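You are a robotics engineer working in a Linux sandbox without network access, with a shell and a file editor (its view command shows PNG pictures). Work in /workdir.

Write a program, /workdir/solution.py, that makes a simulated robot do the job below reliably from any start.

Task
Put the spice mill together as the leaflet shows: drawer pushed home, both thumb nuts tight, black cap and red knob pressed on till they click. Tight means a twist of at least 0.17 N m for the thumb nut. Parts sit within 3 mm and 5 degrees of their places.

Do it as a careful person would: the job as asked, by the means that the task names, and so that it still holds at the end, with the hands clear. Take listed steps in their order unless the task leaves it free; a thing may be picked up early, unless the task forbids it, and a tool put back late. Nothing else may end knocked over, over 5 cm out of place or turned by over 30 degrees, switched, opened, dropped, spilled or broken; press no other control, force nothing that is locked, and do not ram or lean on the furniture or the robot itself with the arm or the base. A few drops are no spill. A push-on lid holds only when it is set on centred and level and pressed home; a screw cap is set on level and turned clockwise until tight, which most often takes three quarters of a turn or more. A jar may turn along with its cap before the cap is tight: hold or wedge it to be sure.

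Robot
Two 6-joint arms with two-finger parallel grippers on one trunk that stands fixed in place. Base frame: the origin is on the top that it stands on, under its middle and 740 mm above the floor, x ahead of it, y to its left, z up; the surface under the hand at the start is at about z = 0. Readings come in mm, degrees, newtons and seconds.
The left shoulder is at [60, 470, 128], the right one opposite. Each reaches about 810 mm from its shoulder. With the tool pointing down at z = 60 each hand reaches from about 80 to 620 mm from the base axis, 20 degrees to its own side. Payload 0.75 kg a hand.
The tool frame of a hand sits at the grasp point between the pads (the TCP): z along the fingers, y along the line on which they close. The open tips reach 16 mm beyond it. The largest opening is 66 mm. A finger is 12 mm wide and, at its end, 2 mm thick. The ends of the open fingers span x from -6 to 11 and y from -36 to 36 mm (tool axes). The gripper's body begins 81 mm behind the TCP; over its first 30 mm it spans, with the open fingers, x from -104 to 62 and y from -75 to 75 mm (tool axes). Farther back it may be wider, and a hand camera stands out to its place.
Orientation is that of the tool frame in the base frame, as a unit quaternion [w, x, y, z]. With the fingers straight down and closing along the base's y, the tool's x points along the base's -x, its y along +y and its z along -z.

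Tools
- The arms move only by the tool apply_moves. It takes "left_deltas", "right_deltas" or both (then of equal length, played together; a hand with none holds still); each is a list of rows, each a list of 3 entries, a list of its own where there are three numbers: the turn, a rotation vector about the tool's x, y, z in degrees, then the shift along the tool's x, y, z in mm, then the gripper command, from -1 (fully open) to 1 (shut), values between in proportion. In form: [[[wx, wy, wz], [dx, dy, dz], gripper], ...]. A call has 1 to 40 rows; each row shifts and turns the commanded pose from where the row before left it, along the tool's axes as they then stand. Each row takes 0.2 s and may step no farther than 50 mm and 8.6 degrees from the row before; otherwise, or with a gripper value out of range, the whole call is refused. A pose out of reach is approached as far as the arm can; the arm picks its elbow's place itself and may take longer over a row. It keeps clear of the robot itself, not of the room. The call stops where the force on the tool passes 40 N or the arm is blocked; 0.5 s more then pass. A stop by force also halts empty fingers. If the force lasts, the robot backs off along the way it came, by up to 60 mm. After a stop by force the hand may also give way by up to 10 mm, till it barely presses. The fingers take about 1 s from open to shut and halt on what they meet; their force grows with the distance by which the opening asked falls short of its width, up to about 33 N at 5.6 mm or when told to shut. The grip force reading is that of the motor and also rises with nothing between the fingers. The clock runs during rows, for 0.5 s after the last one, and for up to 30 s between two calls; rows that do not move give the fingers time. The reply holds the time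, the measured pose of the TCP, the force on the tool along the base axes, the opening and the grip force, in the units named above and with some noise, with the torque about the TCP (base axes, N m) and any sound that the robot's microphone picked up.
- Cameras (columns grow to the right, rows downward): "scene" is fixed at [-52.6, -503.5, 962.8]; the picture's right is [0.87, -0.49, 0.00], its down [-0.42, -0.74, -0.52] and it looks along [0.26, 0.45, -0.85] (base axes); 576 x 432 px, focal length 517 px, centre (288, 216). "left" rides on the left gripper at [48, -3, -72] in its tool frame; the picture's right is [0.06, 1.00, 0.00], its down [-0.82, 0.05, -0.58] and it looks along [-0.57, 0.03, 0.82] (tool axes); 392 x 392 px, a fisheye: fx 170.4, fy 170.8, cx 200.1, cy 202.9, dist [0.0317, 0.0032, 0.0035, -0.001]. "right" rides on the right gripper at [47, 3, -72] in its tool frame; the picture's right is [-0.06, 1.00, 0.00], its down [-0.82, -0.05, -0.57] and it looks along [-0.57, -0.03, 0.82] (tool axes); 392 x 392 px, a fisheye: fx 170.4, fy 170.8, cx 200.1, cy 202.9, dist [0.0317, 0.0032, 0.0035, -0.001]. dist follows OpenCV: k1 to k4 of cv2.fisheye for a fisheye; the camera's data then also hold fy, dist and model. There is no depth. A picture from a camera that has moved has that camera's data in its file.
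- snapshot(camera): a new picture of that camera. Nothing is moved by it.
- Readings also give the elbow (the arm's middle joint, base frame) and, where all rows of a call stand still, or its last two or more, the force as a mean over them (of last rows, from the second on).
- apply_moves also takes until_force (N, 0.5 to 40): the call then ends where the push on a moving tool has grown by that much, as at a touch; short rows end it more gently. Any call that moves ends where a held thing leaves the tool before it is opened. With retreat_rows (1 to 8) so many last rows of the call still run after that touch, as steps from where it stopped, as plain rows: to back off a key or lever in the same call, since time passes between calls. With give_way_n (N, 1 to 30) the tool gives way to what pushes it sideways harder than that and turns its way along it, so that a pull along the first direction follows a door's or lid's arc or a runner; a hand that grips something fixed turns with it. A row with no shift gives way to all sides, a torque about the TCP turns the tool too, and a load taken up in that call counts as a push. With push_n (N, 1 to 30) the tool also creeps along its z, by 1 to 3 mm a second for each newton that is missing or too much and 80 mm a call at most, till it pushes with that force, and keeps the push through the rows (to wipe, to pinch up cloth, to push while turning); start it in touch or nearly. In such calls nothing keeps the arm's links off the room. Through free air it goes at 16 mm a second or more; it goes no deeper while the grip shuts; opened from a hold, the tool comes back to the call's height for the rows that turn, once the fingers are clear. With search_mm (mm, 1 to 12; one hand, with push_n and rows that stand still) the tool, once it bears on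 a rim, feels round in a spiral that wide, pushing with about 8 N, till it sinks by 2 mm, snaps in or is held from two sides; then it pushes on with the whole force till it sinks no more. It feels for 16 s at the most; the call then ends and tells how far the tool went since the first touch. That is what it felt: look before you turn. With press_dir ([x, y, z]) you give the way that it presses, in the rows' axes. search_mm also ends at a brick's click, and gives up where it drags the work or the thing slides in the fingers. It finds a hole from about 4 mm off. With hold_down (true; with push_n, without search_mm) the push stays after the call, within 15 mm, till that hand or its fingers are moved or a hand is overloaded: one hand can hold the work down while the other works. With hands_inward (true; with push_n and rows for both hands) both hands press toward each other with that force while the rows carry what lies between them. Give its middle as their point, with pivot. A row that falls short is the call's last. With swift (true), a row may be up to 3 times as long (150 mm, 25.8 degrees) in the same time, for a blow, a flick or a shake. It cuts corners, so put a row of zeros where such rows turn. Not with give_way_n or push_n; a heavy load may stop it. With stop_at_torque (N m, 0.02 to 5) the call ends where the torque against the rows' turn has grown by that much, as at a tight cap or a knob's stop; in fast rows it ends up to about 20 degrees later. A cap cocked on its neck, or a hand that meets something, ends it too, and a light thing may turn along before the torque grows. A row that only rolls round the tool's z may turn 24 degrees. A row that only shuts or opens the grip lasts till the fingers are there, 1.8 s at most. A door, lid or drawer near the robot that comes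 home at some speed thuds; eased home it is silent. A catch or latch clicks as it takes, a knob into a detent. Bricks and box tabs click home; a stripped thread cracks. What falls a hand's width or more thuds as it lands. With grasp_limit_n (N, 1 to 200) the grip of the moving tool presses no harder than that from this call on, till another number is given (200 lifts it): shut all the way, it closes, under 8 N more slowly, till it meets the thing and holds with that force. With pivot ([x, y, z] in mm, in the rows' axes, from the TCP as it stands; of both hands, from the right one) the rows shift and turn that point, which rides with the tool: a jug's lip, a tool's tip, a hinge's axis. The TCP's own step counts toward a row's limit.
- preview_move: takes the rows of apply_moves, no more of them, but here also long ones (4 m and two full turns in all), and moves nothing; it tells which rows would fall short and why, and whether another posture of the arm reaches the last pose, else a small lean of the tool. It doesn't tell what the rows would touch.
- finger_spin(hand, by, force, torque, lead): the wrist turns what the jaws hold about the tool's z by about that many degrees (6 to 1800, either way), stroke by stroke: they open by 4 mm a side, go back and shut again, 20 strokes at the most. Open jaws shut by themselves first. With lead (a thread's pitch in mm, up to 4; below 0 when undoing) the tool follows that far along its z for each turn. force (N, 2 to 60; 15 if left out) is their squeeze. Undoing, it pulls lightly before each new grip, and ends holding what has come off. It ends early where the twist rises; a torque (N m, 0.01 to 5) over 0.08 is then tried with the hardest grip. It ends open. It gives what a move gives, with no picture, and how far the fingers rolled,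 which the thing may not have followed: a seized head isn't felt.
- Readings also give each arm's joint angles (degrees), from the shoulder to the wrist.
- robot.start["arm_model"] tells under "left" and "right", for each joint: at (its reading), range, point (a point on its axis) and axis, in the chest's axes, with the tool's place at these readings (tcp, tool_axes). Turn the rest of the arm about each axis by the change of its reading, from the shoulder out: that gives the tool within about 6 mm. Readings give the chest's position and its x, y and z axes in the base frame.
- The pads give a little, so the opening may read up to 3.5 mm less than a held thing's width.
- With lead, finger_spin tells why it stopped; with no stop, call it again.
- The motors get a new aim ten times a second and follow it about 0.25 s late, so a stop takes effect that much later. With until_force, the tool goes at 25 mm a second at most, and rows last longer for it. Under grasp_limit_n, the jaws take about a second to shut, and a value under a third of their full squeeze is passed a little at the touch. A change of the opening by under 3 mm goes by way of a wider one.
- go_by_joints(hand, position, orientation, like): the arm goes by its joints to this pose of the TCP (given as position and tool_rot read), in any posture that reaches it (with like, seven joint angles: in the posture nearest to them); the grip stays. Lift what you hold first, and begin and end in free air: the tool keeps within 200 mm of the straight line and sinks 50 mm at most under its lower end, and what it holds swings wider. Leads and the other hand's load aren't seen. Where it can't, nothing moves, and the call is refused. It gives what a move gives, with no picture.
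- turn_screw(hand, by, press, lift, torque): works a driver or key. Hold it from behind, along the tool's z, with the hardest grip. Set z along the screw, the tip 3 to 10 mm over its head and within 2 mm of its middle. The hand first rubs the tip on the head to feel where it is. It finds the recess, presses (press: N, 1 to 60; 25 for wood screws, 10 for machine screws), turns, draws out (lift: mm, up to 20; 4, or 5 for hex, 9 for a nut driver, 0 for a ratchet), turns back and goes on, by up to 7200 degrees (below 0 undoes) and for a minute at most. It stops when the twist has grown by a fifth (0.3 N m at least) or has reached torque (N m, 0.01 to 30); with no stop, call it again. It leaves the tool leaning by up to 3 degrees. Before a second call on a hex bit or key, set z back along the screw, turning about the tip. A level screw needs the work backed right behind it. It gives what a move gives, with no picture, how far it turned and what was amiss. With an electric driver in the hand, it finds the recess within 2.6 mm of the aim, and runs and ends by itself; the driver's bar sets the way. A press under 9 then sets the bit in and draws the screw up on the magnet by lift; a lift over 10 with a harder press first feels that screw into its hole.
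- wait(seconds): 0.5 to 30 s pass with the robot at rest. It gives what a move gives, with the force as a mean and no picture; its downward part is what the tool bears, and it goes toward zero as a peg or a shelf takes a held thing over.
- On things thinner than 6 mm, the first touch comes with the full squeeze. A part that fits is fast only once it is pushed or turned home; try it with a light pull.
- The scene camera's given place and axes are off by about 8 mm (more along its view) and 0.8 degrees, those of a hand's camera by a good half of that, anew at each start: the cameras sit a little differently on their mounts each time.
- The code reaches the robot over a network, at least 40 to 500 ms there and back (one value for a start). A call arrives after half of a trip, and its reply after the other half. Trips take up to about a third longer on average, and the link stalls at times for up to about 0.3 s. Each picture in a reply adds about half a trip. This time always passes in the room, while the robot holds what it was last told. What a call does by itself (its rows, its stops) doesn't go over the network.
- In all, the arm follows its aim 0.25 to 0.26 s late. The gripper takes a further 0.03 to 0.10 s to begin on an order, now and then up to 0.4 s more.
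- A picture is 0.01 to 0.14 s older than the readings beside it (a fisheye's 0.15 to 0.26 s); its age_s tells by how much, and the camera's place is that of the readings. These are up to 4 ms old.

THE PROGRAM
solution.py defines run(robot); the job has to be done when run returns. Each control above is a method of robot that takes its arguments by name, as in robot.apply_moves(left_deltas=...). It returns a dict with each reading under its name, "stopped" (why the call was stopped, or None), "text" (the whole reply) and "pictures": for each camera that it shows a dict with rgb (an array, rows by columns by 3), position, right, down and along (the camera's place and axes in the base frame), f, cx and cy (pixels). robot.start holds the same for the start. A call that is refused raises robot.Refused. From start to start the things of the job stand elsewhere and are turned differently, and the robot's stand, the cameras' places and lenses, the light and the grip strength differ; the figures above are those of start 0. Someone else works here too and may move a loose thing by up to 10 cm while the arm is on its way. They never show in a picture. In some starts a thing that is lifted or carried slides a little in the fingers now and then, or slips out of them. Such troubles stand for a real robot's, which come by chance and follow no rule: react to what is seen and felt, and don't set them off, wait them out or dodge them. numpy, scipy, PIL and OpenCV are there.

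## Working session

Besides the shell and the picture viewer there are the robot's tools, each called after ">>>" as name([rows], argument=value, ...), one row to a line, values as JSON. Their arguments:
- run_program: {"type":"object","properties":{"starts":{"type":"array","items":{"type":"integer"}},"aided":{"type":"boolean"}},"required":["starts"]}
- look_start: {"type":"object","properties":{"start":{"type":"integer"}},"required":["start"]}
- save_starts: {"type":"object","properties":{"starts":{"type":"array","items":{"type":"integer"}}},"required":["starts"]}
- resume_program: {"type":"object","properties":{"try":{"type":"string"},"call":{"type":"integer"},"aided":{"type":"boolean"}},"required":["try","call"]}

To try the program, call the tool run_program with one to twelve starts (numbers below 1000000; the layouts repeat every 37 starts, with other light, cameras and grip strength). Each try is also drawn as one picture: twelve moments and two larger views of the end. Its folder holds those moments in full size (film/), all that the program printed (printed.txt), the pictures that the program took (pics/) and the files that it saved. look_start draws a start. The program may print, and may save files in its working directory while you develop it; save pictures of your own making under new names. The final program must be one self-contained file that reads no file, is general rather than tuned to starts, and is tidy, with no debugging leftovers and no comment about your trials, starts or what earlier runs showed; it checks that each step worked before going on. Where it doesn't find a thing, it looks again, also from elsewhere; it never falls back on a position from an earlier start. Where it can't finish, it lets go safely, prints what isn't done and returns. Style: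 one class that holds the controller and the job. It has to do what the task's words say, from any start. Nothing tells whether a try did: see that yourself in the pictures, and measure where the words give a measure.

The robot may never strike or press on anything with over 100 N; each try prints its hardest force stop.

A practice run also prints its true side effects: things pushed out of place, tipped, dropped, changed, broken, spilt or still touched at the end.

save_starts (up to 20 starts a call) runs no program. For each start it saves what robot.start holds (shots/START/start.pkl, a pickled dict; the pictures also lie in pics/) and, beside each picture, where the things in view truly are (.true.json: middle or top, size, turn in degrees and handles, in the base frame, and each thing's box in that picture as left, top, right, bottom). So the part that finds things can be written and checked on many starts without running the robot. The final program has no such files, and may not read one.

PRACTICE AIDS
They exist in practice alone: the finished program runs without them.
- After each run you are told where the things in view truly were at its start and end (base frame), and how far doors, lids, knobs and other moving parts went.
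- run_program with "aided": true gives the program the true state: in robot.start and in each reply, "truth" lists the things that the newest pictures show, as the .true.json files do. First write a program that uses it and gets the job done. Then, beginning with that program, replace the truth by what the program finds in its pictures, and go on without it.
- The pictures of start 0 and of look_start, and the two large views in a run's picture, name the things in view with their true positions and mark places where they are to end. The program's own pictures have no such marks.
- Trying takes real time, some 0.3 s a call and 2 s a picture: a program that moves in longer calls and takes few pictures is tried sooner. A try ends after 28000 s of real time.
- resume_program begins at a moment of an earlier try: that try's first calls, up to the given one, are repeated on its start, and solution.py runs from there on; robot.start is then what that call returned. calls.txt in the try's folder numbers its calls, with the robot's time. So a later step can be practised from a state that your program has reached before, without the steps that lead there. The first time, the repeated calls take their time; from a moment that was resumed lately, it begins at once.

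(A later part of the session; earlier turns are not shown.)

```bash
cd /workdir && cat src/x_log.py src/x6.py src/x5.py src/x7.py; cat off.py sh.py n.sh mk.sh c2.py d3.py pl.py; ls runs
```

```text
import time,pickle,os,glob,copy
np.set_printoptions(precision=2,suppress=True,linewidth=200)
class Logger:
    def __init__(s,robot):
        s.r=robot; s.start=robot.start; s.Refused=robot.Refused; s.calls=[]; s.log=[]; s.last=robot.start; s.tag=''; s.notes=[]; s.truth=robot.start.get('truth'); s.base=0; s.f=open('notes.txt','w')
    def __getattr__(s,name):
        def call(**kw):
            t=time.time(); r=getattr(s.r,name)(**kw)
            lean={k:v for k,v in r.items() if k not in('pictures','truth')}
            s.calls.append((name,kw,lean,time.time()-t,s.tag))
            if name=='snapshot':
                s.log.append(dict(cam=kw['camera'],tag=s.tag,pic=r['pictures'][kw['camera']],truth=r.get('truth'),read={k:v for k,v in s.last.items() if k not in('pictures','truth')},call=len(s.calls)))
                s.truth=r.get('truth')
            elif 't' in r:
                s.last=r
                opts={k:v for k,v in kw.items() if 'deltas' not in k}
                if r.get('stopped') or set(opts)-{'grasp_limit_n'} or 'sound' in r['text'].lower() or 'heard' in r['text'].lower():
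                    s.say('   call',s.base+len(s.calls),name,opts,'STOP',r.get('stopped'),'|',' / '.join(l for l in r['text'].split('\n') if not l.startswith(('left_','right_','chest','t:'))))
            return r
        return call
    def say(s,*a): print(*a,file=s.f,flush=True)
    def save(s): pickle.dump(dict(log=s.log,calls=s.calls,start=dict(s.start),notes=s.notes,base=s.base),open('log.pkl','wb'))
TRUE={'drawer':'mill drawer','ring burr':'ring burr','spindle':'burr spindle','hopper':'copper hopper','bridge':'mill bridge','thumb nut':'thumb nut','spacer':'spacer collar','crank':'mill crank','red knob':'crank knob','black cap':'spindle cap'}
FORMS={k:v for k,v in globals().items() if isinstance(v,Record) and hasattr(v,'solids')}
class P(pickle.Pickler):
    def persistent_id(s,o):
        if isinstance(o,Logger): return 'robot'
        if isinstance(o,Record):
            for k,v in FORMS.items():
                if v is o: return k
class U(pickle.Unpickler):
    def persistent_load(s,k): return s.robot if k=='robot' else FORMS[k]
def rel_truth(truth,name):
    if not truth: return ''
    mill=[t for t in truth if 'body' in t['name']]
    if not mill: return ''
    M=pose([*mill[0]['centre'][:2],0],rot(Z*mill[0]['yaw']))@shift(0,27.5)
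    return ' '.join(f"true{apply(inv(M),t['centre']).round(1)} y{wrap(t['yaw']-mill[0]['yaw']):.0f} t{t['tilt']}" for t in truth if t['name']==TRUE[name] and norm(apply(inv(M),t['centre'])[:2])<170)
class Dev(MillAssembler):
    def note(s,what,value,part=None):
        lg=s.robot; f=lambda v: ' '.join(map(f,v)) if isinstance(v,tuple) else ('%.2f'%v if isinstance(v,float) else str(v))
        o=f'{lg.base+len(lg.calls)} p{len(lg.log)-1} {lg.last["t"]:.0f}s {part.name if part else ""} {what} {f(value)}'
        if part is not None:
            if part.place is not None and not part.seated and part.held is None: o+=f' @{apply(part.place,part.form.middle).round(1)} t{tilt_of(part.place):.1f}'
            elif part.held is not None and part.place is None: o+=f' held{apply(part.held,part.grip).round(1)} ax{np.degrees(part.held[:2,2]).round(1)} '+rel_truth(lg.truth,part.name)
            else: o+=' '+rel_truth(lg.truth,part.name)
        lg.say(o)
        if lg.log:
            arm=s.arms[lg.log[-1]['cam']=='right']
            if lg.log[-1]['call']==len(lg.calls):
                cam=s.tool_at(arm)@arm.mount; key=lambda form:[k for k,v in FORMS.items() if v is form][0]
                lg.log[-1]['shapes']=[(key(t.form),inv(cam)@t.place) for t in s.parts+[s.fixtures['mill']] if t.place is not None]+([(key(arm.holding.form),inv(arm.mount)@arm.holding.held)] if arm.holding else [])
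                lg.log[-1].update(mount=arm.mount,camera=cam,tag=what)
    def checkpoint(s,name):
        views,s.views=s.views,[]
        with open(f'ck_{name}.pkl','wb') as f: P(f).dump((vars(s),s.robot.base+len(s.robot.calls)))
        s.views=views; s.robot.say('CHECKPOINT',name,s.robot.base+len(s.robot.calls))
    @classmethod
    def restore(cls,lg,run,name):
        with open(glob.glob(f'/workdir/runs/{run}/ck_{name}.pkl')[0],'rb') as f: u=U(f); u.robot=lg; d,lg.base=u.load()
        m=cls.__new__(cls); vars(m).update(d); return m
    def true_parts(s,truth):
        for name,tn in TRUE.items():
            ts=[t for t in truth if t['name']==tn]
            for part,t in zip([p for p in s.parts if p.name==name],ts):
                part.place=pose(t['centre'],rot(Z*t['yaw']))@shift(*-part.form.middle)
    def get(s,part):
        for k in range(3):
            mv=s.best_move(part,part.place,*s.seat_goals(part),LEANS); s.note('plan',(mv.cost,mv.arm.name,np.degrees(np.arcsin(-mv.grasp[2,0]))))
            goal=inv(s.fixtures['mill'].place)@mv.goal
            try: s.pick(mv.arm,part,mv.grasp); return mv.arm,goal
            except Trouble as t: s.robot.say(t)
def guarded(f):
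    def run(robot):
        import traceback
        lg=Logger(robot)
        try: f(lg)
        except Exception: lg.say(traceback.format_exc()[-700:])
        finally: lg.save()
    return run


@guarded
def run(lg):
    m=Dev.restore(lg,'017_start0','5a'); arm=m.arms[0]
    for p,q in zip(m.parts,part_list()):
        p.stops,p.seat=q.stops,q.seat
        if p.seated: p.sits=pose(p.seat[:3,3],m.level(p.sits)[:3,:3])
    m.parts[5].place,m.parts[6].place=m.parts[6].place,m.parts[5].place; part=m.parts[5]; arm,goal=m.get(part); m.goal=goal; m.bring(arm,part,goal); m.checkpoint('5b')
    mill=m.fixtures['mill']
    m.go_on(arm, mill.place @ goal @ shift(z=-3) @ inv(part.held), until_force=7); m.measure(arm,part,goal); m.checkpoint('5c')
    for k in range(4):
        r=lg.finger_spin(hand=arm.name,by=360,force=15,torque=0.25,lead=1.0); m.read(arm,r); lg.say(r['t'],r[arm.name+'_position'],r[arm.name+'_width']); m.look(arm); m.note('spun',0,part)


def run(robot):
    lg=Logger(robot); t0=time.time(); m=MillAssembler(lg)
    try:
        for arm in m.arms: m.stand(arm,*PARK)
        for arm in m.arms:
            lg.tag='fing'; m.set_opening(arm,20); m.look(arm); m.set_opening(arm,66); lg.tag='survey'
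            for p in SURVEY:
                m.stand(arm,*p); m.look(arm)
                T=pose((p[0],p[1]*arm.side,p[2]),hand_rotation(p[3]*arm.side,p[4])); lg.notes.append((arm.name,arm.q,m.joints_for(arm,T),arm.aim))
            m.stand(arm,*PARK)
        lg.tag='scene'; lg.snapshot(camera='scene')
    finally: lg.notes.append((t0,time.time())); lg.save()


def run(robot):
    lg=Logger(robot); m=Dev(lg)
    try:
        m.survey(); m.checkpoint('0')
        for arm in m.arms:
            c=m.fixtures['mill'].place[:3,3]; out=unit((c-arm.shoulder)*(1,1,0))
            for k,(T) in enumerate([pose(c-out*70+Z*185,hand_rotation(heading(out)+20,5)),pose((230,400*arm.side,150),hand_rotation(-20*arm.side,0))]):
                m.travel(arm,T); q0=m.joints_for(arm,T)
                for j in range(6):
                    lg.tag='j%d%d'%(k,j)
                    for d in (-1,1):
                        q=q0.copy(); q[j]+=2.5*d; m.follow(arm,[q,q0],20); m.look(arm)
            m.park(arm)
    finally: lg.save()
"""offline replay helpers"""
import glob,pickle,sys,time,json
from mont import mont,load
src=''.join(open(f).read() for f in sorted(glob.glob('/workdir/src/[a-w]_*.py')))
open('/tmp/_all.py','w').write(src); exec(compile(src,'/tmp/_all.py','exec'))
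np.set_printoptions(precision=2,suppress=True,linewidth=200)
class Replay:
    def __init__(s,d): s.start=d['start']; s.d=d
    def snapshot(s,camera): return {'pictures':{camera:s.l['pic']}}
def view_of(m,l):
    arm=m.arms[l['cam']=='right']; m.read(arm,l['read']); m.robot.l=l; v=m.look(arm); v.l=l; v.tag=l['tag']; return v
def offline(run):
    d=load(run); m=MillAssembler(Replay(d)); m.d=d
    for arm in m.arms:
        vs=[]
        for p,w in [(d['start']['pictures'][arm.name],d['start'][arm.name+'_width'])]+[(l['pic'],l['read'][arm.name+'_width']) for l in d['log'] if l['cam']==arm.name and l['tag']=='fing']:
            v=prepare(p); v.width=w; vs.append(v)
        arm.mount,sc=find_mount(vs,arm.mount)
    m.views=[view_of(m,l) for l in d['log'] if l['tag']=='survey']
    T={}
    for t in d['start']['truth']+[t for l in d['log'] if l['tag']=='survey' for t in l['truth'] or []]: T[t['name'],round(t['centre'][0]/30) if t['name']=='thumb nut' else 0,round(t['centre'][1]/30) if t['name']=='thumb nut' else 0]=t
    m.truth=list(T.values()); return m
def true_place(m,name):
    t=[t for t in m.truth if t['name']==name][0]; P=pose([*t['centre'][:2],0],rot(Z*t['yaw']))
    return P@shift(0,27.5) if 'body' in name else P
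def draw(view,shapes,sc=4,crop=None,pad=8,size=None):
    pts=[project(view.lens,apply(pl,visible_edges(view,f,pl,[(a,b) for a,b in shapes if b is not pl])[0])) for f,pl in shapes]
    if crop is None:
        a=np.vstack(pts) if sum(map(len,pts)) else np.array([[0,0],[391,391.]]); lo=np.maximum(a.min(0)-pad,0).astype(int); hi=np.minimum(a.max(0)+pad,view.rgb.shape[1::-1]).astype(int); crop=(*lo,*hi)
    if size: sc=size/max(crop[2]-crop[0],crop[3]-crop[1])
    im=(view.rgb[crop[1]:crop[3],crop[0]:crop[2],::-1]**.8*255).astype(np.uint8); im=cv2.resize(im,None,fx=sc,fy=sc,interpolation=cv2.INTER_CUBIC)
    for k,p in enumerate(pts):
        for u in (p-crop[:2]+0.5)*sc-0.5: cv2.circle(im,(int(u[0]*16),int(u[1]*16)),12,[(0,255,0),(255,255,0),(255,0,255),(0,255,255)][k%4],-1,cv2.LINE_AA,4)
    return im
STARTS=(2,5,9,10,13,15,19,23,25,26,27,32)
FIX={'mill':MILL,'works board':WORKS_BOARD,'crank board':CRANK_BOARD,'leaflet':LEAFLET}
def calibrated(s):
    m=offline(f'9.{s}'); arms,fx=pickle.load(open(f'/tmp/cal{s}.pkl','rb'))
    for a,(o,b,g,mt) in zip(m.arms,arms): a.offsets,a.base,a.grey,a.mount=o,b,g,mt
    m.fixtures={n:Record(name=n,form=FIX[n],place=p) for n,p in fx.items()}
    for v in m.views: v.camera=m.tool_at(v.arm,v.q)@v.arm.mount
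    return m
KINDS=['mill drawer','ring burr','burr spindle','copper hopper','mill bridge','thumb nut','spacer collar','mill crank','crank knob','spindle cap']
exec(open('/workdir/src/x_log.py').read().replace("open('notes.txt','w')","None"))
def restored(run,name,logrun=None):
    d=load(logrun or int(run[:3])); m=Dev.restore(Replay(d),run,name); m.d=d; return m
"""sh.py RUN idxs [size] [cols] [crop] : logged pictures with the fitted outlines"""
from off import *
d=load(sys.argv[1]); idx=eval(sys.argv[2]); size=int(sys.argv[3]) if sys.argv[3:] else 500; cols=int(sys.argv[4]) if sys.argv[4:] else 3
crop=eval(sys.argv[5]) if sys.argv[5:] else (60,50,340,330); ims=[]
for i in idx:
    l=d['log'][i]; v=prepare(l['pic'])
    sh=[(globals()[k],p) for k,p in l.get('shapes',[]) if norm(p[:3,3])<330 and p[2,3]>0] if not sys.argv[6:] else []
    im=draw(v,sh,crop=crop,size=size); cv2.putText(im,f"{i} {l['tag']}",(3,14),0,.5,(0,255,255)); ims.append(im)
mont(ims,cols)
#!/bin/bash
# n.sh RUN : notes without noise
cat /workdir/runs/$(printf %03d ${1%%.*})_start${2:-*}/notes.txt | grep -v '  reach' | sed -E 's/\| (left|right) joints allow[^/]*//; s/ \/ stopped in row.*//; s/; the commanded pose.*got//; s/the force on the tool changed by as much as was asked/FORCE/; s/STOP None//; s/apply_moves //'
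#!/bin/bash
# mk.sh TAIL... : concatenates the final pieces and the given dev pieces
cd /workdir/src; cat [a-w]_*.py "$@" > ../solution.py; python3 -m py_compile ../solution.py
from off import *
NAMES={'mill':'spice mill body','works board':'mill works board','crank board':'mill crank board','leaflet':'spice mill leaflet'}
for s in (map(int,sys.argv[1:]) if sys.argv[1:] else STARTS):
    m=offline(f'9.{s}'); t=time.time()
    for arm in m.arms: arm.grey=m.table_grey([v for v in m.views if v.arm is arm])
    e=m.find_fixtures(); o=''
    for n,f in m.fixtures.items():
        D=inv(true_place(m,NAMES[n]))@f.place; o+=f' {n[:5]} {D[:2,3].round(0)} {heading(D[:3,0]):.1f} n{sum(n in v.sightings for v in m.views)}'
    print(s,'%.0fs'%(time.time()-t),'res',np.percentile(e,[50,90]),o); print('   ',m.arms[0].offsets,m.arms[1].offsets)
    pickle.dump(([(a.offsets,a.base,a.grey,a.mount) for a in m.arms],{n:f.place for n,f in m.fixtures.items()}),open(f'/tmp/cal{s}.pkl','wb'))
mont([draw(v,[(f.form,inv(v.camera)@f.place) for f in m.fixtures.values()],sc=1.5,crop=(0,0,392,300)) for v in m.views[1:16:2]+m.views[6:7]],3)
from off import *
out={}; ims=[]
for s in STARTS:
    m=calibrated(s); t0=time.time(); nuts=[t for t in m.truth if t['name']=='thumb nut']
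    for p in m.parts:
        t=nuts.pop() if p.name=='thumb nut' else [t for t in m.truth if t['name']==TRUE[p.name]][0]
        c=np.array(t['centre']); vs=m.nearest_views(m.views,c,3)
        c1=m.scan(vs,p.form,m.stances(p,c,p.period==0),12,3)
        res=sorted([m.polish(vs,p,pl) for _,pl in c1[:3]],key=lambda e:-e[0]); sc,pl=res[0]
        tone=m.tone_of(vs,p.form,pl); out.setdefault(p.name,[]).append(np.r_[c1[0][0],sc,tone])
        e=apply(pl,p.form.middle)-c; ye=wrap(heading(pl[:3,0])-t['yaw'],p.period) if p.period else 0
        if abs(tilt_of(pl)-t['tilt'])>12 or norm(e)>14 or abs(ye)>10: print(s,p.name,e,'tilt %.0f true %d yawerr %.0f'%(tilt_of(pl),t['tilt'],ye),'%.2f'%sc)
        ims.append(draw(vs[0],[(p.form,inv(vs[0].camera)@pl)],size=110))
for k,v in out.items(): v=np.array(v); print(k,'min',v.min(0),'med',np.median(v,0),'max',v.max(0))
print(time.time()-t0); mont(ims,11)
from lay import *
class R: start=pickle.load(open('shots/0/start.pkl','rb'))
def world(s):
    m=Dev(R); L=layout(s); m.truth=L; m.true_parts(L)
    NAMES={'mill':'spice mill body','works board':'mill works board','crank board':'mill crank board','leaflet':'spice mill leaflet'}
    m.fixtures={n:Record(name=n,form=FIX[n],place=true_place(m,t)) for n,t in NAMES.items()}
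    m.fixtures['leaflet'].place=m.fixtures['leaflet'].place@shift(y=-94)@turn(-X*27); return m
if __name__=='__main__':
  for s in map(int,sys.argv[1:]):
    m=world(s); o=f'{s}:'; t=time.time()
    for p in m.parts:
        if p.place is None: o+=' ?'; continue
        mv=m.best_move(p,p.place,*m.seat_goals(p),LEANS)
        o+=f' {p.name[:3]} '+(f'{mv.arm.name[0]}{mv.cost:.1f}/{np.degrees(np.arcsin(-mv.grasp[2,0])):.0f}' if np.isfinite(mv.cost) else '--')
        p.seated=True; p.sits=p.seat; m.move_mill(m.fixtures['mill'].place)
    print(o,'%.1fs'%(time.time()-t))
003_start4
004_start0
005_start0
006_start1
007_start14
007_start28
008_start0
008_start1
008_start2
008_start3
008_start4
008_start5
008_start6
008_start7
009_start10
009_start13
009_start15
009_start19
009_start2
009_start23
009_start25
009_start26
009_start27
009_start32
009_start5
009_start9
010_start0
011_start0
012_start14
012_start28
012_start7
013_start0
014_start0
015_start0
016_start0
017_start0
018_start0
019_start0
```

View /workdir/start0/pics/000_scene.png

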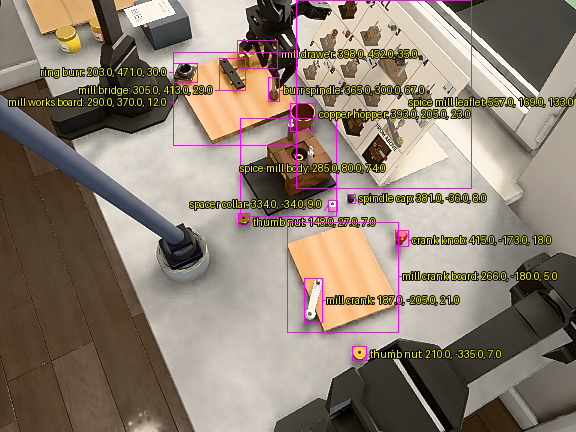

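```bash
cd /workdir && cat lay.py mont.py tab.py z.py d2.py; ./n.sh 19; ./n.sh 18 | head -30
```

```text
from off import *
def layout(s):
    T={}
    for c in ['scene','left','right']:
        for t in json.load(open(f'/workdir/shots/{s}/pics/000_{c}.true.json'))['things']: T[(t['name'],tuple(t['centre']))]=t
    return list(T.values())
if __name__=='__main__':
  for s in range(37):
    L=layout(s); t=[t for t in L if 'body' in t['name']][0]; P=pose([*t['centre'][:2],0],rot(Z*t['yaw']))@shift(0,27.5)
    o=f"{s:2d} ({P[0,3]:.0f},{P[1,3]:.0f}) y{t['yaw']:.0f}"
    for sd in (1,-1):
        v=P[:3,3]-(60,470*sd,0); d=apply(P,(0,-85,0))-(60,470*sd,0); o+=f" | {norm(v):.0f} dir{wrap(heading(v)-t['yaw']):.0f} porch{norm(d):.0f}"
    print(o,len(L))
import sys,pickle,cv2,numpy as np
def load(run):
    import glob
    run=str(run).split('.'); f=glob.glob(f'/workdir/runs/{int(run[0]):03d}_*{"start"+run[1] if run[1:] else ""}/log.pkl')[0]
    return pickle.load(open(f,'rb'))
def mont(ims,cols,out='v/a.png'):
    h=max(i.shape[0] for i in ims); w=max(i.shape[1] for i in ims)
    ims=[cv2.copyMakeBorder(i,0,h-i.shape[0],0,w-i.shape[1],cv2.BORDER_CONSTANT) for i in ims]
    while len(ims)%cols: ims.append(np.zeros_like(ims[0]))
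    cv2.imwrite('/workdir/'+out,np.vstack([np.hstack(ims[i:i+cols]) for i in range(0,len(ims),cols)]))
if __name__=='__main__':
    d=load(sys.argv[1]); idx=eval(sys.argv[2]); sc=float(sys.argv[3]); cols=int(sys.argv[4])
    crop=eval(sys.argv[5]) if len(sys.argv)>5 else None
    ims=[]
    for i in idx:
        im=d['log'][i]['pic']['rgb'][:,:,::-1]
        if crop: im=im[crop[1]:crop[3],crop[0]:crop[2]]
        im=cv2.resize(im,None,fx=sc,fy=sc,interpolation=cv2.INTER_CUBIC)
        cv2.putText(im,f"{i} {d['log'][i]['tag']}",(3,14),0,0.5,(0,255,255),1); ims.append(im)
    mont(ims,cols)
import json,pickle,collections
import numpy as np
rows=collections.defaultdict(list)
for s in range(40):
    T={}
    for c in ['scene','left','right']:
        d=json.load(open(f'shots/{s}/pics/000_{c}.true.json'))
        for t in d['things']:
            T[(t['name'],tuple(t['centre']))]=t
    for k,t in T.items():
        rows[t['name']].append((s,t['centre'],t['yaw'],t['tilt'],t['size']))
for n,r in rows.items():
    print(n,len(r), set(tuple(x[4]) for x in r))
    print('  '+' '.join(f"{s}:({c[0]:.0f},{c[1]:.0f},{c[2]:.0f};{y:.0f}{'' if not t else ' T%d'%t})" for s,c,y,t,_ in r))
for s in range(0,40,3):
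    d=pickle.load(open(f'shots/{s}/start.pkl','rb'))
    print(s,d['left_position'],d['right_position'],d['chest position'],d['pictures']['scene']['position'],d['pictures']['scene']['f'],d['pictures']['left']['f'],d['pictures']['right']['f'],d['arm_model']['left']['point'][0])
import sys
from mont import *
# z.py cols size run:idx:x:y:half ...
ims=[];C={}
for a in sys.argv[3:]:
    r,i,x,y,h=a.split(':'); x,y,h=int(x),int(y),int(h)
    d=C.setdefault(r,None) or load(r); C[r]=d
    im=cv2.copyMakeBorder(d['log'][int(i)]['pic']['rgb'][:,:,::-1],200,200,200,200,0)[y+200-h:y+200+h,x+200-h:x+200+h]
    im=(255*(im/255.)**0.7).astype(np.uint8)
    im=cv2.resize(im,(int(sys.argv[2]),)*2,interpolation=cv2.INTER_CUBIC); cv2.putText(im,a,(3,14),0,.5,(0,255,255)); ims.append(im)
mont(ims,int(sys.argv[1]))
from off import *
ims=[]
for s in map(int,sys.argv[1:]):
    m=calibrated(s); t=time.time(); sp=m.spots(m.views); im=cv2.cvtColor(np.clip(m.busy*700,0,255).astype(np.uint8),cv2.COLOR_GRAY2BGR); im=cv2.resize(im,None,fx=2,fy=2)
    px=lambda p:(int((p[1]+560)/1.5),int((p[0]-40)/1.5)); o=''
    for t_ in m.truth:
        if t_['name'] in KINDS:
            cv2.circle(im,px(t_['centre']),14,(0,255,0),1); d=norm((sp-t_['centre'])[:,:2],axis=1); o+=f" {t_['name'][-4:]}:{d.argmin()}/{d.min():.0f}"
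    for p in sp: cv2.circle(im,px(p),2,(0,0,255),-1)
    print(s,len(sp),'%.1fs'%(time.time()-t),o); ims.append(im)
mont(ims[:4],2)
156 p-1 200s  plan 4.64 right -30.00
160 p0 208s thumb nut far 0.02 @[ 207.3 -351.1    7. ] t0.1
162 p1 210s thumb nut near 0.03 @[ 204.7 -337.7    7.1] t0.0
164 p2 212s thumb nut near 0.03 @[ 201.2 -328.7    7.1] t0.0
166 p3 215s thumb nut near 0.02 @[ 196.2 -329.2    7.1] t0.0
   call 167 {'until_force': 12}  
168 p4 216s thumb nut at 0.02 @[ 193.6 -330.3    7.1] t0.0
169 p4 218s thumb nut shut 0.00 @[ 193.6 -330.3    7.1] t0.0
the thumb nut slipped out
170 p4 219s  plan 4.52 right -30.00
173 p5 224s thumb nut far 0.01 
175 p6 226s thumb nut near 0.02 
177 p7 228s thumb nut near 0.03 
179 p8 230s thumb nut near 0.03 
   call 180 {'until_force': 12}  
181 p9 232s thumb nut at 0.01 
182 p9 234s thumb nut shut 0.00 
the thumb nut slipped out
183 p9 235s  plan 4.25 right -30.00
186 p10 240s thumb nut far 0.03 
188 p11 242s thumb nut near 0.07 
190 p12 244s thumb nut near 0.07 
192 p13 247s thumb nut near 0.08 
   call 193 {'until_force': 12}  
194 p14 248s thumb nut at 0.03 
195 p14 250s thumb nut shut 0.00 
the thumb nut slipped out
Traceback (most recent call last):
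  File "solution.py", line 1322, in run
    try: f(lg)
         ~^^^^
  File "solution.py", line 1334, in run
    m.parts[5].place,m.parts[6].place=m.parts[6].place,m.parts[5].place; part=m.parts[5]; arm,goal=m.get(part); m.goal=goal; m.bring(arm,part,goal); m.checkpoint('5b')
                                                                                          ^^^^^^^^
TypeError: cannot unpack non-iterable NoneType object

156 p-1 200s  plan 0.73 left -0.00
159 p0 207s thumb nut far 0.49 @[150.8  26.5   6.3] t0.6
161 p1 209s thumb nut near 0.01 @[150.7  22.4   6.4] t0.6
163 p2 211s thumb nut near 0.01 @[147.   14.7   6.4] t0.6
165 p3 214s thumb nut near 0.01 @[149.3  13.6   6.3] t0.6
   call 166 {'until_force': 12}  
167 p4 215s thumb nut at 0.01 @[151.5  12.5   6.3] t0.6
168 p4 217s thumb nut shut 0.00 @[151.5  12.5   6.3] t0.6
the thumb nut slipped out
169 p4 219s  plan 0.96 left -0.00
172 p5 226s thumb nut far 0.00 
175 p6 231s thumb nut near 0.00 
177 p7 233s thumb nut near 0.00 
179 p8 235s thumb nut near 0.00 
   call 180 {'until_force': 12}  
181 p9 237s thumb nut at 0.01 
182 p9 239s thumb nut shut 0.00 
the thumb nut slipped out
183 p9 240s  plan 1.08 left -0.00
186 p10 244s thumb nut far 0.04 
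189 p11 248s thumb nut near 0.02 
191 p12 250s thumb nut near 0.03 
193 p13 252s thumb nut near 0.02 
   call 194 {'until_force': 12} STOP stopped in row 5 (left hand): FORCE
195 p14 254s thumb nut at 0.01 
196 p14 256s thumb nut shut 0.00 
the thumb nut slipped out
Traceback (most recent call last):
  File "solution.py", line 1322, in run
    try: f(lg)
```

```bash
cd /workdir && python3 tab.py | cut -c1-1500 | head -32; ls /tmp/cal*
```

```text
spice mill body 40 {(140.0, 175.0, 148.0)}
  0:(285,80,74;-90) 1:(286,80,74;94) 2:(359,20,74;43) 3:(335,35,74;151) 4:(360,-44,74;-166) 5:(200,102,74;81) 6:(268,10,74;-10) 7:(263,-43,74;49) 8:(324,14,74;-100) 9:(397,42,74;-87) 10:(331,18,74;179) 11:(350,7,74;-65) 12:(310,118,74;87) 13:(288,-14,74;144) 14:(328,-38,74;-106) 15:(306,-10,74;-12) 16:(232,82,74;-96) 17:(227,12,74;-14) 18:(348,145,74;-94) 19:(295,62,74;-91) 20:(392,140,74;-101) 21:(264,-76,74;-101) 22:(294,51,74;-73) 23:(364,22,74;-108) 24:(356,46,74;156) 25:(207,-14,74;-102) 26:(386,89,74;95) 27:(230,57,74;-55) 28:(228,44,74;-90) 29:(277,33,74;-11) 30:(329,57,74;-58) 31:(315,58,74;162) 32:(360,9,74;177) 33:(343,65,74;144) 34:(321,54,74;-105) 35:(277,57,74;-160) 36:(261,32,74;150) 37:(285,80,74;-90) 38:(286,80,74;94) 39:(359,20,74;43)
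mill drawer 40 {(59.0, 111.0, 36.0)}
  0:(398,452,35;-89) 1:(138,248,26;-143 T18) 2:(228,265,34;69 T16) 3:(205,299,35;-117) 4:(190,139,26;-69 T13) 5:(202,270,35;-76) 6:(304,167,18;93) 7:(190,188,31;149 T17) 8:(290,182,30;-42 T15) 9:(231,181,35;-174) 10:(212,182,29;-158 T27) 11:(225,165,18;88) 12:(242,274,35;26) 13:(254,419,33;-144 T18) 14:(143,254,28;71 T10) 15:(472,376,32;129 T18) 16:(153,254,35;120) 17:(262,190,18;59) 18:(255,469,35;-88) 19:(262,224,30;-138 T12) 20:(200,6,18;-118) 21:(303,122,29;42 T13) 22:(267,353,35;15) 23:(203,227,30;130 T12) 24:(223,267,28;-30 T14) 25:(316,162,29;98 T25) 26:(297,250,35;-90) 27:(237,225,27;91 T20) 28:(212,260,35;142) 29:(145,236,26;-170 T17) 30:(275,287,35;-1) 31:(290,466,29;0 T12) 32:(137,246,27;-125 T20) 33:(368,225,28;93 T22) 34:(225,282,35;-152) 35:(192,275,31;-125 T16) 36:(274,356,35;-12) 37:(398,452,35;-89) 38:(138,248,26;-143 T18) 39:(228,264,34;69 T16)
ring burr 40 {(48.0, 48.0, 26.0)}
  0:(203,471,30;139) 1:(297,216,13;-125) 2:(244,437,21;-156 T31) 3:(493,428,13;-117) 4:(236,413,17;99 T15) 5:(208,445,30;-117) 6:(178,347,13;-34) 7:(428,67,13;-22) 8:(437,166,13;113) 9:(391,472,13;1) 10:(206,309,21;50 T30) 11:(207,445,17;-56 T15) 12:(273,507,17;133 T15) 13:(211,196,17;-20 T15) 14:(459,296,13;43) 15:(362,167,30;141) 16:(269,210,13;115) 17:(388,442,13;105) 18:(183,244,13;97) 19:(131,245,13;104) 20:(212,504,17;59 T15) 21:(501,300,13;101) 22:(456,172,13;18) 23:(321,206,30;-100) 24:(188,432,13;167) 25:(449,414,17;-34 T15) 26:(186,247,13;47) 27:(76,326,13;28) 28:(235,456,17;50 T15) 29:(362,521,13;82) 30:(238,459,13;3) 31:(176,386,13;7) 32:(289,203,13;37) 33:(411,468,30;41) 34:(195,425,17;-126 T15) 35:(493,390,13;180) 36:(182,419,13;4) 37:(203,471,30;139) 38:(297,216,13;-125) 39:(244,436,21;-156 T31)
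burr spindle 40 {(26.0, 26.0, 121.0)}
  0:(365,300,67;-90) 1:(365,300,67;-90) 2:(421,241,67;-100) 3:(350,216,67;-95) 4:(416,189,67;-95) 5:(384,286,67;-90) 6:(415,250,67;-90) 7:(393,180,67;-97) 8:(415,250,67;-90) 9:(401,230,67;-87) 10:(415,239,67;-90) 11:(415,250,67;-90) 12:(370,293,67;-93) 13:(420,221,67;-90) 14:(366,222,67;-99) 15:(442,192,67;-84) 16:(315,300,67;-90) 17:(315,300,67;-90) 18:(415,300,67;-90) 19:(379,283,67;-97) 20:(415,300,67;-90) 21:(415,200,67;-90) 22:(415,250,67;-90) 23:(415,200,67;-90) 24:(442,247,67;-87) 25:(413,242,67;-82) 26:(415,250,67;-90) 27:(315,300,67;-90) 28:(394,240,67;-92) 29:(365,300,67;-90) 30:(415,242,67;-87) 31:(415,250,67;-90) 32:(365,300,67;-90) 33:(406,297,67;-89) 34:(407,246,67;-89) 35:(398,297,67;-95) 36:(415,213,67;-91) 37:(365,300,67;-90) 38:(365,300,67;-90) 39:(421,241,67;-100)
copper hopper 40 {(58.0, 58.0, 46.0)}
  0:(393,205,23;-131) 1:(404,440,40;-131) 2:(469,318,40;115) 3:(228,449,23;-2) 4:(309,118,23;152) 5:(431,494,30;-15 T24) 6:(440,166,23;-178) 7:(479,352,30;-116 T24) 8:(449,330,40;164) 9:(486,340,26;100 T78) 10:(337,231,40;138) 11:(196,358,23;166) 12:(127,271,23;-146) 13:(202,324,27;51 T78) 14:(294,101,23;105) 15:(214,282,23;-71) 16:(392,414,27;102 T78) 17:(217,518,23;-98) 18:(480,497,23;-13) 19:(361,503,30;-6 T23) 20:(395,531,23;92) 21:(198,354,23;76) 22:(491,406,23;-58) 23:(262,427,23;-57) 24:(350,476,23;91) 25:(396,319,40;100) 26:(294,355,40;-14) 27:(327,522,23;-60) 28:(414,126,23;60) 29:(339,202,23;73) 30:(468,451,23;163) 31:(238,253,40;-92) 32:(200,471,40;-53) 33:(219,350,40;104) 34:(501,378,23;156) 35:(388,519,23;47) 36:(489,360,23;154) 37:(393,205,23;-131) 38:(404,440,40;-131) 39:(469,318,40;115)
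mill bridge 40 {(108.0, 22.0, 8.0)}
  0:(305,413,29;-90) 1:(305,413,29;-90) 2:(381,363,29;-100) 3:(300,334,29;-95) 4:(367,307,29;-95) 5:(325,399,29;-90) 6:(355,363,29;-90) 7:(347,299,29;-97) 8:(355,363,29;-90) 9:(335,339,29;-87) 10:(354,352,29;-90) 11:(355,363,29;-90) 12:(316,409,29;-93) 13:(359,333,29;-90) 14:(324,342,29;-99) 15:(371,298,29;-84) 16:(255,413,29;-90) 17:(255,413,29;-90) 18:(355,413,29;-90) 19:(333,402,29;-97) 20:(355,413,29;-90) 21:(355,313,29;-90) 22:(355,363,29;-90) 23:(355,313,29;-90) 24:(375,356,29;-87) 25:(338,346,29;-82) 26:(355,363,29;-90) 27:(255,413,29;-90) 28:(339,355,29;-92) 29:(305,413,29;-90) 30:(350,352,29;-87) 31:(355,363,29;-90) 32:(305,413,29;-90) 33:(345,409,29;-89) 34:(345,358,29;-89) 35:(347,414,29;-95) 36:(357,327,29;-91) 37:(305,413,29;-90) 38:(305,413,29;-90) 39:(381,363,29;-100)
spacer collar 40 {(18.0, 18.0, 18.0)}
  0:(334,-34,9;-78) 1:(324,-323,19;37) 2:(278,-388,19;-121) 3:(180,-135,9;-168) 4:(292,-290,19;51) 5:(355,-207,19;140) 6:(474,-119,9;177) 7:(472,-428,9;3) 8:(419,-298,19;-118) 9:(219,-366,9;-164) 10:(465,-294,9;-52) 11:(305,-128,9;-146) 12:(223,-227,9;150) 13:(483,-134,9;-23) 14:(424,-389,9;13) 15:(318,-432,9;90) 16:(194,-277,19;-31) 17:(275,-354,9;147) 18:(197,-177,9;69) 19:(239,-193,19;-160) 20:(338,-87,9;158) 21:(228,-278,9;134) 22:(281,-149,9;108) 23:(463,-405,8;-86 T90) 24:(452,-222,9;119) 25:(389,-219,19;-14) 26:(238,-137,9;80) 27:(107,-171,9;-95) 28:(457,-74,9;169) 29:(291,-361,9;175) 30:(258,-119,9;-101) 31:(263,-129,9;105) 32:(411,-330,9;-81) 33:(184,86,9;-77) 34:(476,-323,9;73) 35:(488,-173,9;152) 36:(160,-264,9;-87) 37:(334,-34,9;-78) 38:(324,-323,19;37) 39:(278,-388,19;-121)
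mill crank 39 {(90.0, 21.0, 21.0)}
  0:(187,-205,21;46) 1:(407,-194,11;81) 2:(303,-125,11;-178) 3:(444,-324,17;-22 T9) 4:(444,-425,17;162 T9) 5:(296,-104,11;-21) 6:(290,-194,21;-103) 7:(351,-321,21;-166) 8:(196,-133,11;-79) 9:(354,-100,11;-90) 10:(349,-402,11;151) 11:(245,-403,11;-32) 12:(358,-314,21;52) 13:(407,-356,18;-107 T11) 14:(144,-75,11;-166) 16:(150,-139,21;178) 17:(371,1,11;-79) 18:(381,-145,21;-33) 19:(164,-209,11;-143) 20:(409,-322,11;34) 21:(311,-418,16;-128 T8) 22:(343,-407,11;-180) 23:(223,-84,11;90) 24:(226,-321,11;-114) 25:(406,-100,11;-93) 26:(311,-172,17;-9 T28) 27:(316,-124,21;-100) 28:(336,-253,21;105) 29:(357,-282,21;-151) 30:(460,-164,16;-106 T15) 31:(366,-323,21;-12) 32:(164,-123,11;81) 33:(471,-351,11;-133) 34:(201,-187,11;10) 35:(211,-228,11;36) 36:(440,-109,11;131) 37:(187,-205,21;46) 38:(407,-194,11;81) 39:(303,-125,11;-178)
thumb nut 80 {(25.0, 25.0, 14.0)}
  0:(148,27,7;-177) 0:(210,-335,7;-109) 1:(246,-276,17;-117) 1:(431,-288,7;-7) 2:(445,-383,7;18) 2:(450,-332,7;102) 3:(336,-221,17;-152) 3:(272,-390,7;-161) 4:(320,-187,7;-147) 4:(471,-313,7;-81) 5:(398,-334,7;-22) 5:(420,-279,12;101 T90) 6:(467,-199,7;-145) 6:(340,-420,7;24) 7:(326,-267,17;-103) 7:(505,-263,7;-16) 8:(231,-354,7;-115) 8:(214,-232,7;59) 9:(192,-225,7;13) 9:(448,-371,7;-144) 10:(449,-139,7;164) 10:(326,-120,12;-166 T90) 11:(267,-250,17;19) 11:(325,-418,7;-163) 12:(284,-72,7;33) 12:(134,-47,7;108) 13:(428,-164,7;-20) 13:(242,-388,7;94) 14:(378,-302,12;-43 T64) 14:(429,-316,7;20) 15:(235,-439,7;50) 15:(204,-266,12;52 T66) 16:(368,-37,7;-133) 16:(290,-32,7;69) 17:(89,-13,7;-176) 17:(233,-250,17;148) 18:(486,-188,7;34) 18:(209,21,7;-106) 19:(128,131,7;-34) 19:(343,-358,7;-97 T180) 20:(206,-118,7;147) 20:(453,-236,7;-163) 21:(477,-105,7;-178) 21:(455,-263,7;-138) 22:(226,-338,7;-167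) 22:(307,-109,7;104) 23:(375,-134,7;104) 23:(220,-276,7;83) 24:(209,-224,7;22) 24:(309,-386,7;99) 25:(252,-166,11;143 T54) 25:(448,-92,7;-21) 26:(243,-286,7;51) 26:(337,-378,17;-49) 27:(359,-304,7;-124) 27:(262,-350,7;-110) 28:(205,-232,17;-154) 28:(305,-347,17;34) 29:(163,58,7;91) 29:(444,-203,7;152) 30:(179,57,7;-135) 30:(477,-56,7;-158) 31:(208,-111,7;155) 31:(345,-383,7;-79) 32:(238,60,7;-113) 32:(310,-335,7;179) 33:(350,-164,17;133) 33:(369,-89,7;-167) 34:(208,-250,7;-36) 34:(485,-231,7;67) 35:(467,58,7;-28) 35:(442,-331,7;177) 36:(184,-171,7;24) 36:(429,-196,12;-153 T60) 37:(148,27
spindle cap 40 {(16.0, 16.0, 16.0)}
  0:(381,-36,8;-38) 1:(163,-231,8;120) 2:(172,-158,8;-88) 3:(312,-133,8;-166) 4:(289,-338,18;-99) 5:(178,-229,8;110) 6:(380,-111,8;80) 7:(465,-277,8;3) 8:(457,-230,8;125) 9:(210,-145,8;-103) 10:(198,2,8;162) 11:(448,-223,8;-101) 12:(228,-77,8;-103) 13:(436,-232,8;-91) 14:(324,-234,18;-144) 15:(276,-369,18;-66) 16:(239,-189,18;172) 17:(237,-357,8;146) 18:(272,-190,18;-53) 19:(234,-77,8;-58) 20:(394,-8,8;63) 21:(383,-427,8;-38) 22:(465,-291,8;-10) 23:(323,-422,18;179) 24:(179,37,8;52) 25:(324,-409,8;168) 26:(172,-5,8;150) 27:(246,-91,8;-82) 28:(422,-343,8;15) 29:(266,-161,18;-166) 30:(204,-321,8;-93) 31:(314,-120,8;-22) 32:(257,14,8;48) 33:(300,-90,8;-89) 34:(447,-393,8;127) 35:(445,-164,8;115) 36:(484,-291,8;-125) 37:(381,-36,8;-38) 38:(163,-231,8;121) 39:(172,-158,8;-88)
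crank knob 40 {(25.0, 24.0, 36.0)}
  0:(415,-173,18;-148) 1:(169,-151,18;-22) 2:(142,-224,11;-140 T82) 3:(200,-175,18;9) 4:(217,-196,18;-25) 5:(186,-344,18;149) 6:(433,-342,18;-149) 7:(221,-282,18;-147) 8:(278,-437,18;178) 9:(225,-306,18;72) 10:(142,-246,18;-70) 11:(292,-300,28;13) 12:(105,-182,18;-91) 13:(203,-211,18;-12) 14:(154,-183,18;103) 15:(429,-232,18;-169) 16:(338,-131,18;44) 17:(297,-148,28;-158) 18:(463,29,18;29) 19:(432,41,18;24) 20:(389,-423,18;-122) 21:(219,-374,18;153) 22:(83,-180,18;126) 23:(204,-393,18;-47) 24:(475,-374,18;-93) 25:(181,-248,18;66) 26:(350,-95,18;133) 27:(115,-263,18;-88) 28:(419,-121,18;-123) 29:(184,-363,18;-128) 30:(394,-98,18;130) 31:(439,-86,18;1) 32:(163,-206,18;-168) 33:(238,-153,18;-102) 34:(308,-262,28;54) 35:(212,-85,18;52) 36:(247,-394,18;-143) 37:(415,-173,18;-148) 38:(169,-150,18;-22) 39:(142,-225,11;-140 T82)
spice mill leaflet 38 {(420.0, 193.0, 265.0)}
  0:(557,169,133;-91) 1:(541,92,133;-85) 2:(609,7,133;-89) 3:(595,123,133;-87) 4:(616,-22,133;-90) 5:(548,88,133;-89) 6:(617,144,133;-89) 7:(581,3,133;-87) 8:(612,-3,133;-87) 9:(618,117,133;-90) 10:(606,37,133;-87) 11:(592,-46,133;-90) 12:(537,131,133;-91) 13:(610,17,133;-90) 14:(556,34,133;-91) 16:(514,59,133;-89) 17:(513,99,133;-90) 18:(609,123,133;-89) 19:(565,77,133;-89) 20:(619,122,133;-90) 21:(615,-18,133;-90) 22:(611,6,133;-91) 23:(591,-4,133;-88) 24:(607,-80,133;-87) 25:(602,-17,133;-85) 26:(605,17,133;-86) 27:(488,130,133;-89) 28:(602,35,133;-92) 29:(540,49,133;-85) 30:(605,30,133;-90) 31:(590,67,133;-91) 33:(573,151,133;-87) 34:(608,99,133;-90) 35:(606,79,133;-91) 36:(606,-8,133;-93) 37:(557,169,133;-91) 38:(541,93,133;-85) 39:(609,7,133;-89)
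mill works board 39 {(240.0, 230.0, 24.0)}
  0:(290,370,12;-90) 1:(290,370,12;-90) 2:(359,323,12;-100) 3:(281,293,12;-95) 4:(348,266,12;-95) 5:(310,356,12;-90) 6:(340,320,12;-90) 7:(327,258,12;-97) 8:(340,320,12;-90) 9:(322,296,12;-87) 10:(339,309,12;-90) 11:(340,320,12;-90) 12:(299,366,12;-93) 13:(345,290,12;-90) 14:(302,302,12;-99) 15:(360,253,12;-84) 16:(240,370,12;-90) 17:(240,370,12;-90) 18:(340,370,12;-90) 19:(312,361,12;-97) 20:(340,370,12;-90) 21:(340,270,12;-90) 22:(340,320,12;-90) 23:(340,270,12;-90) 24:(363,312,12;-87) 25:(329,301,12;-82) 26:(340,320,12;-90) 27:(240,370,12;-90) 28:(322,313,12;-92) 29:(290,370,12;-90) 30:(337,308,12;-87) 31:(340,320,12;-90) 33:(330,366,12;-89) 34:(331,315,12;-89) 35:(329,373,12;-95) 36:(341,284,12;-91) 37:(290,370,12;-90) 38:(290,370,12;-90) 39:(359,323,12;-100)
mill crank board 40 {(200.0, 160.0, 10.0)}
  0:(266,-180,5;-98) 1:(292,-225,5;-90) 2:(299,-292,5;-103) 3:(340,-260,5;-90) 4:(340,-310,5;-90) 5:(320,-229,5;-83) 6:(314,-250,5;-84) 7:(339,-326,5;-88) 8:(340,-260,5;-90) 9:(340,-260,5;-90) 10:(319,-243,5;-83) 11:(340,-260,5;-90) 12:(345,-232,5;-86) 13:(335,-247,5;-87) 14:(292,-260,5;-91) 15:(296,-296,5;-82) 16:(197,-209,5;-125) 17:(240,-210,5;-90) 18:(344,-191,5;-88) 19:(299,-227,5;-85) 20:(298,-233,5;-87) 21:(355,-288,5;-94) 22:(341,-261,5;-92) 23:(356,-354,5;-87) 24:(340,-260,5;-90) 25:(340,-260,5;-90) 26:(342,-280,5;-90) 27:(240,-210,5;-90) 28:(285,-255,5;-77) 29:(290,-210,5;-90) 30:(371,-272,5;-85) 31:(340,-260,5;-90) 32:(306,-204,5;-89) 33:(361,-233,5;-91) 34:(340,-260,5;-90) 35:(332,-210,5;-91) 36:(341,-244,5;-90) 37:(266,-180,5;-98) 38:(292,-225,5;-90) 39:(299,-292,5;-103)
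shipping label 3 {(76.0, 114.0, 0.0)}
  15:(245,570,75;-90) 18:(245,670,75;-90) 32:(195,670,75;-90)
label feeder 2 {(120.0, 118.0, 75.0)}
  15:(271,570,38;-90) 32:(221,670,38;-90)
/tmp/cal10.pkl
/tmp/cal13.pkl
/tmp/cal15.pkl
/tmp/cal19.pkl
/tmp/cal2.pkl
/tmp/cal23.pkl
/tmp/cal25.pkl
/tmp/cal26.pkl
/tmp/cal27.pkl
/tmp/cal32.pkl
/tmp/cal5.pkl
/tmp/cal9.pkl
```

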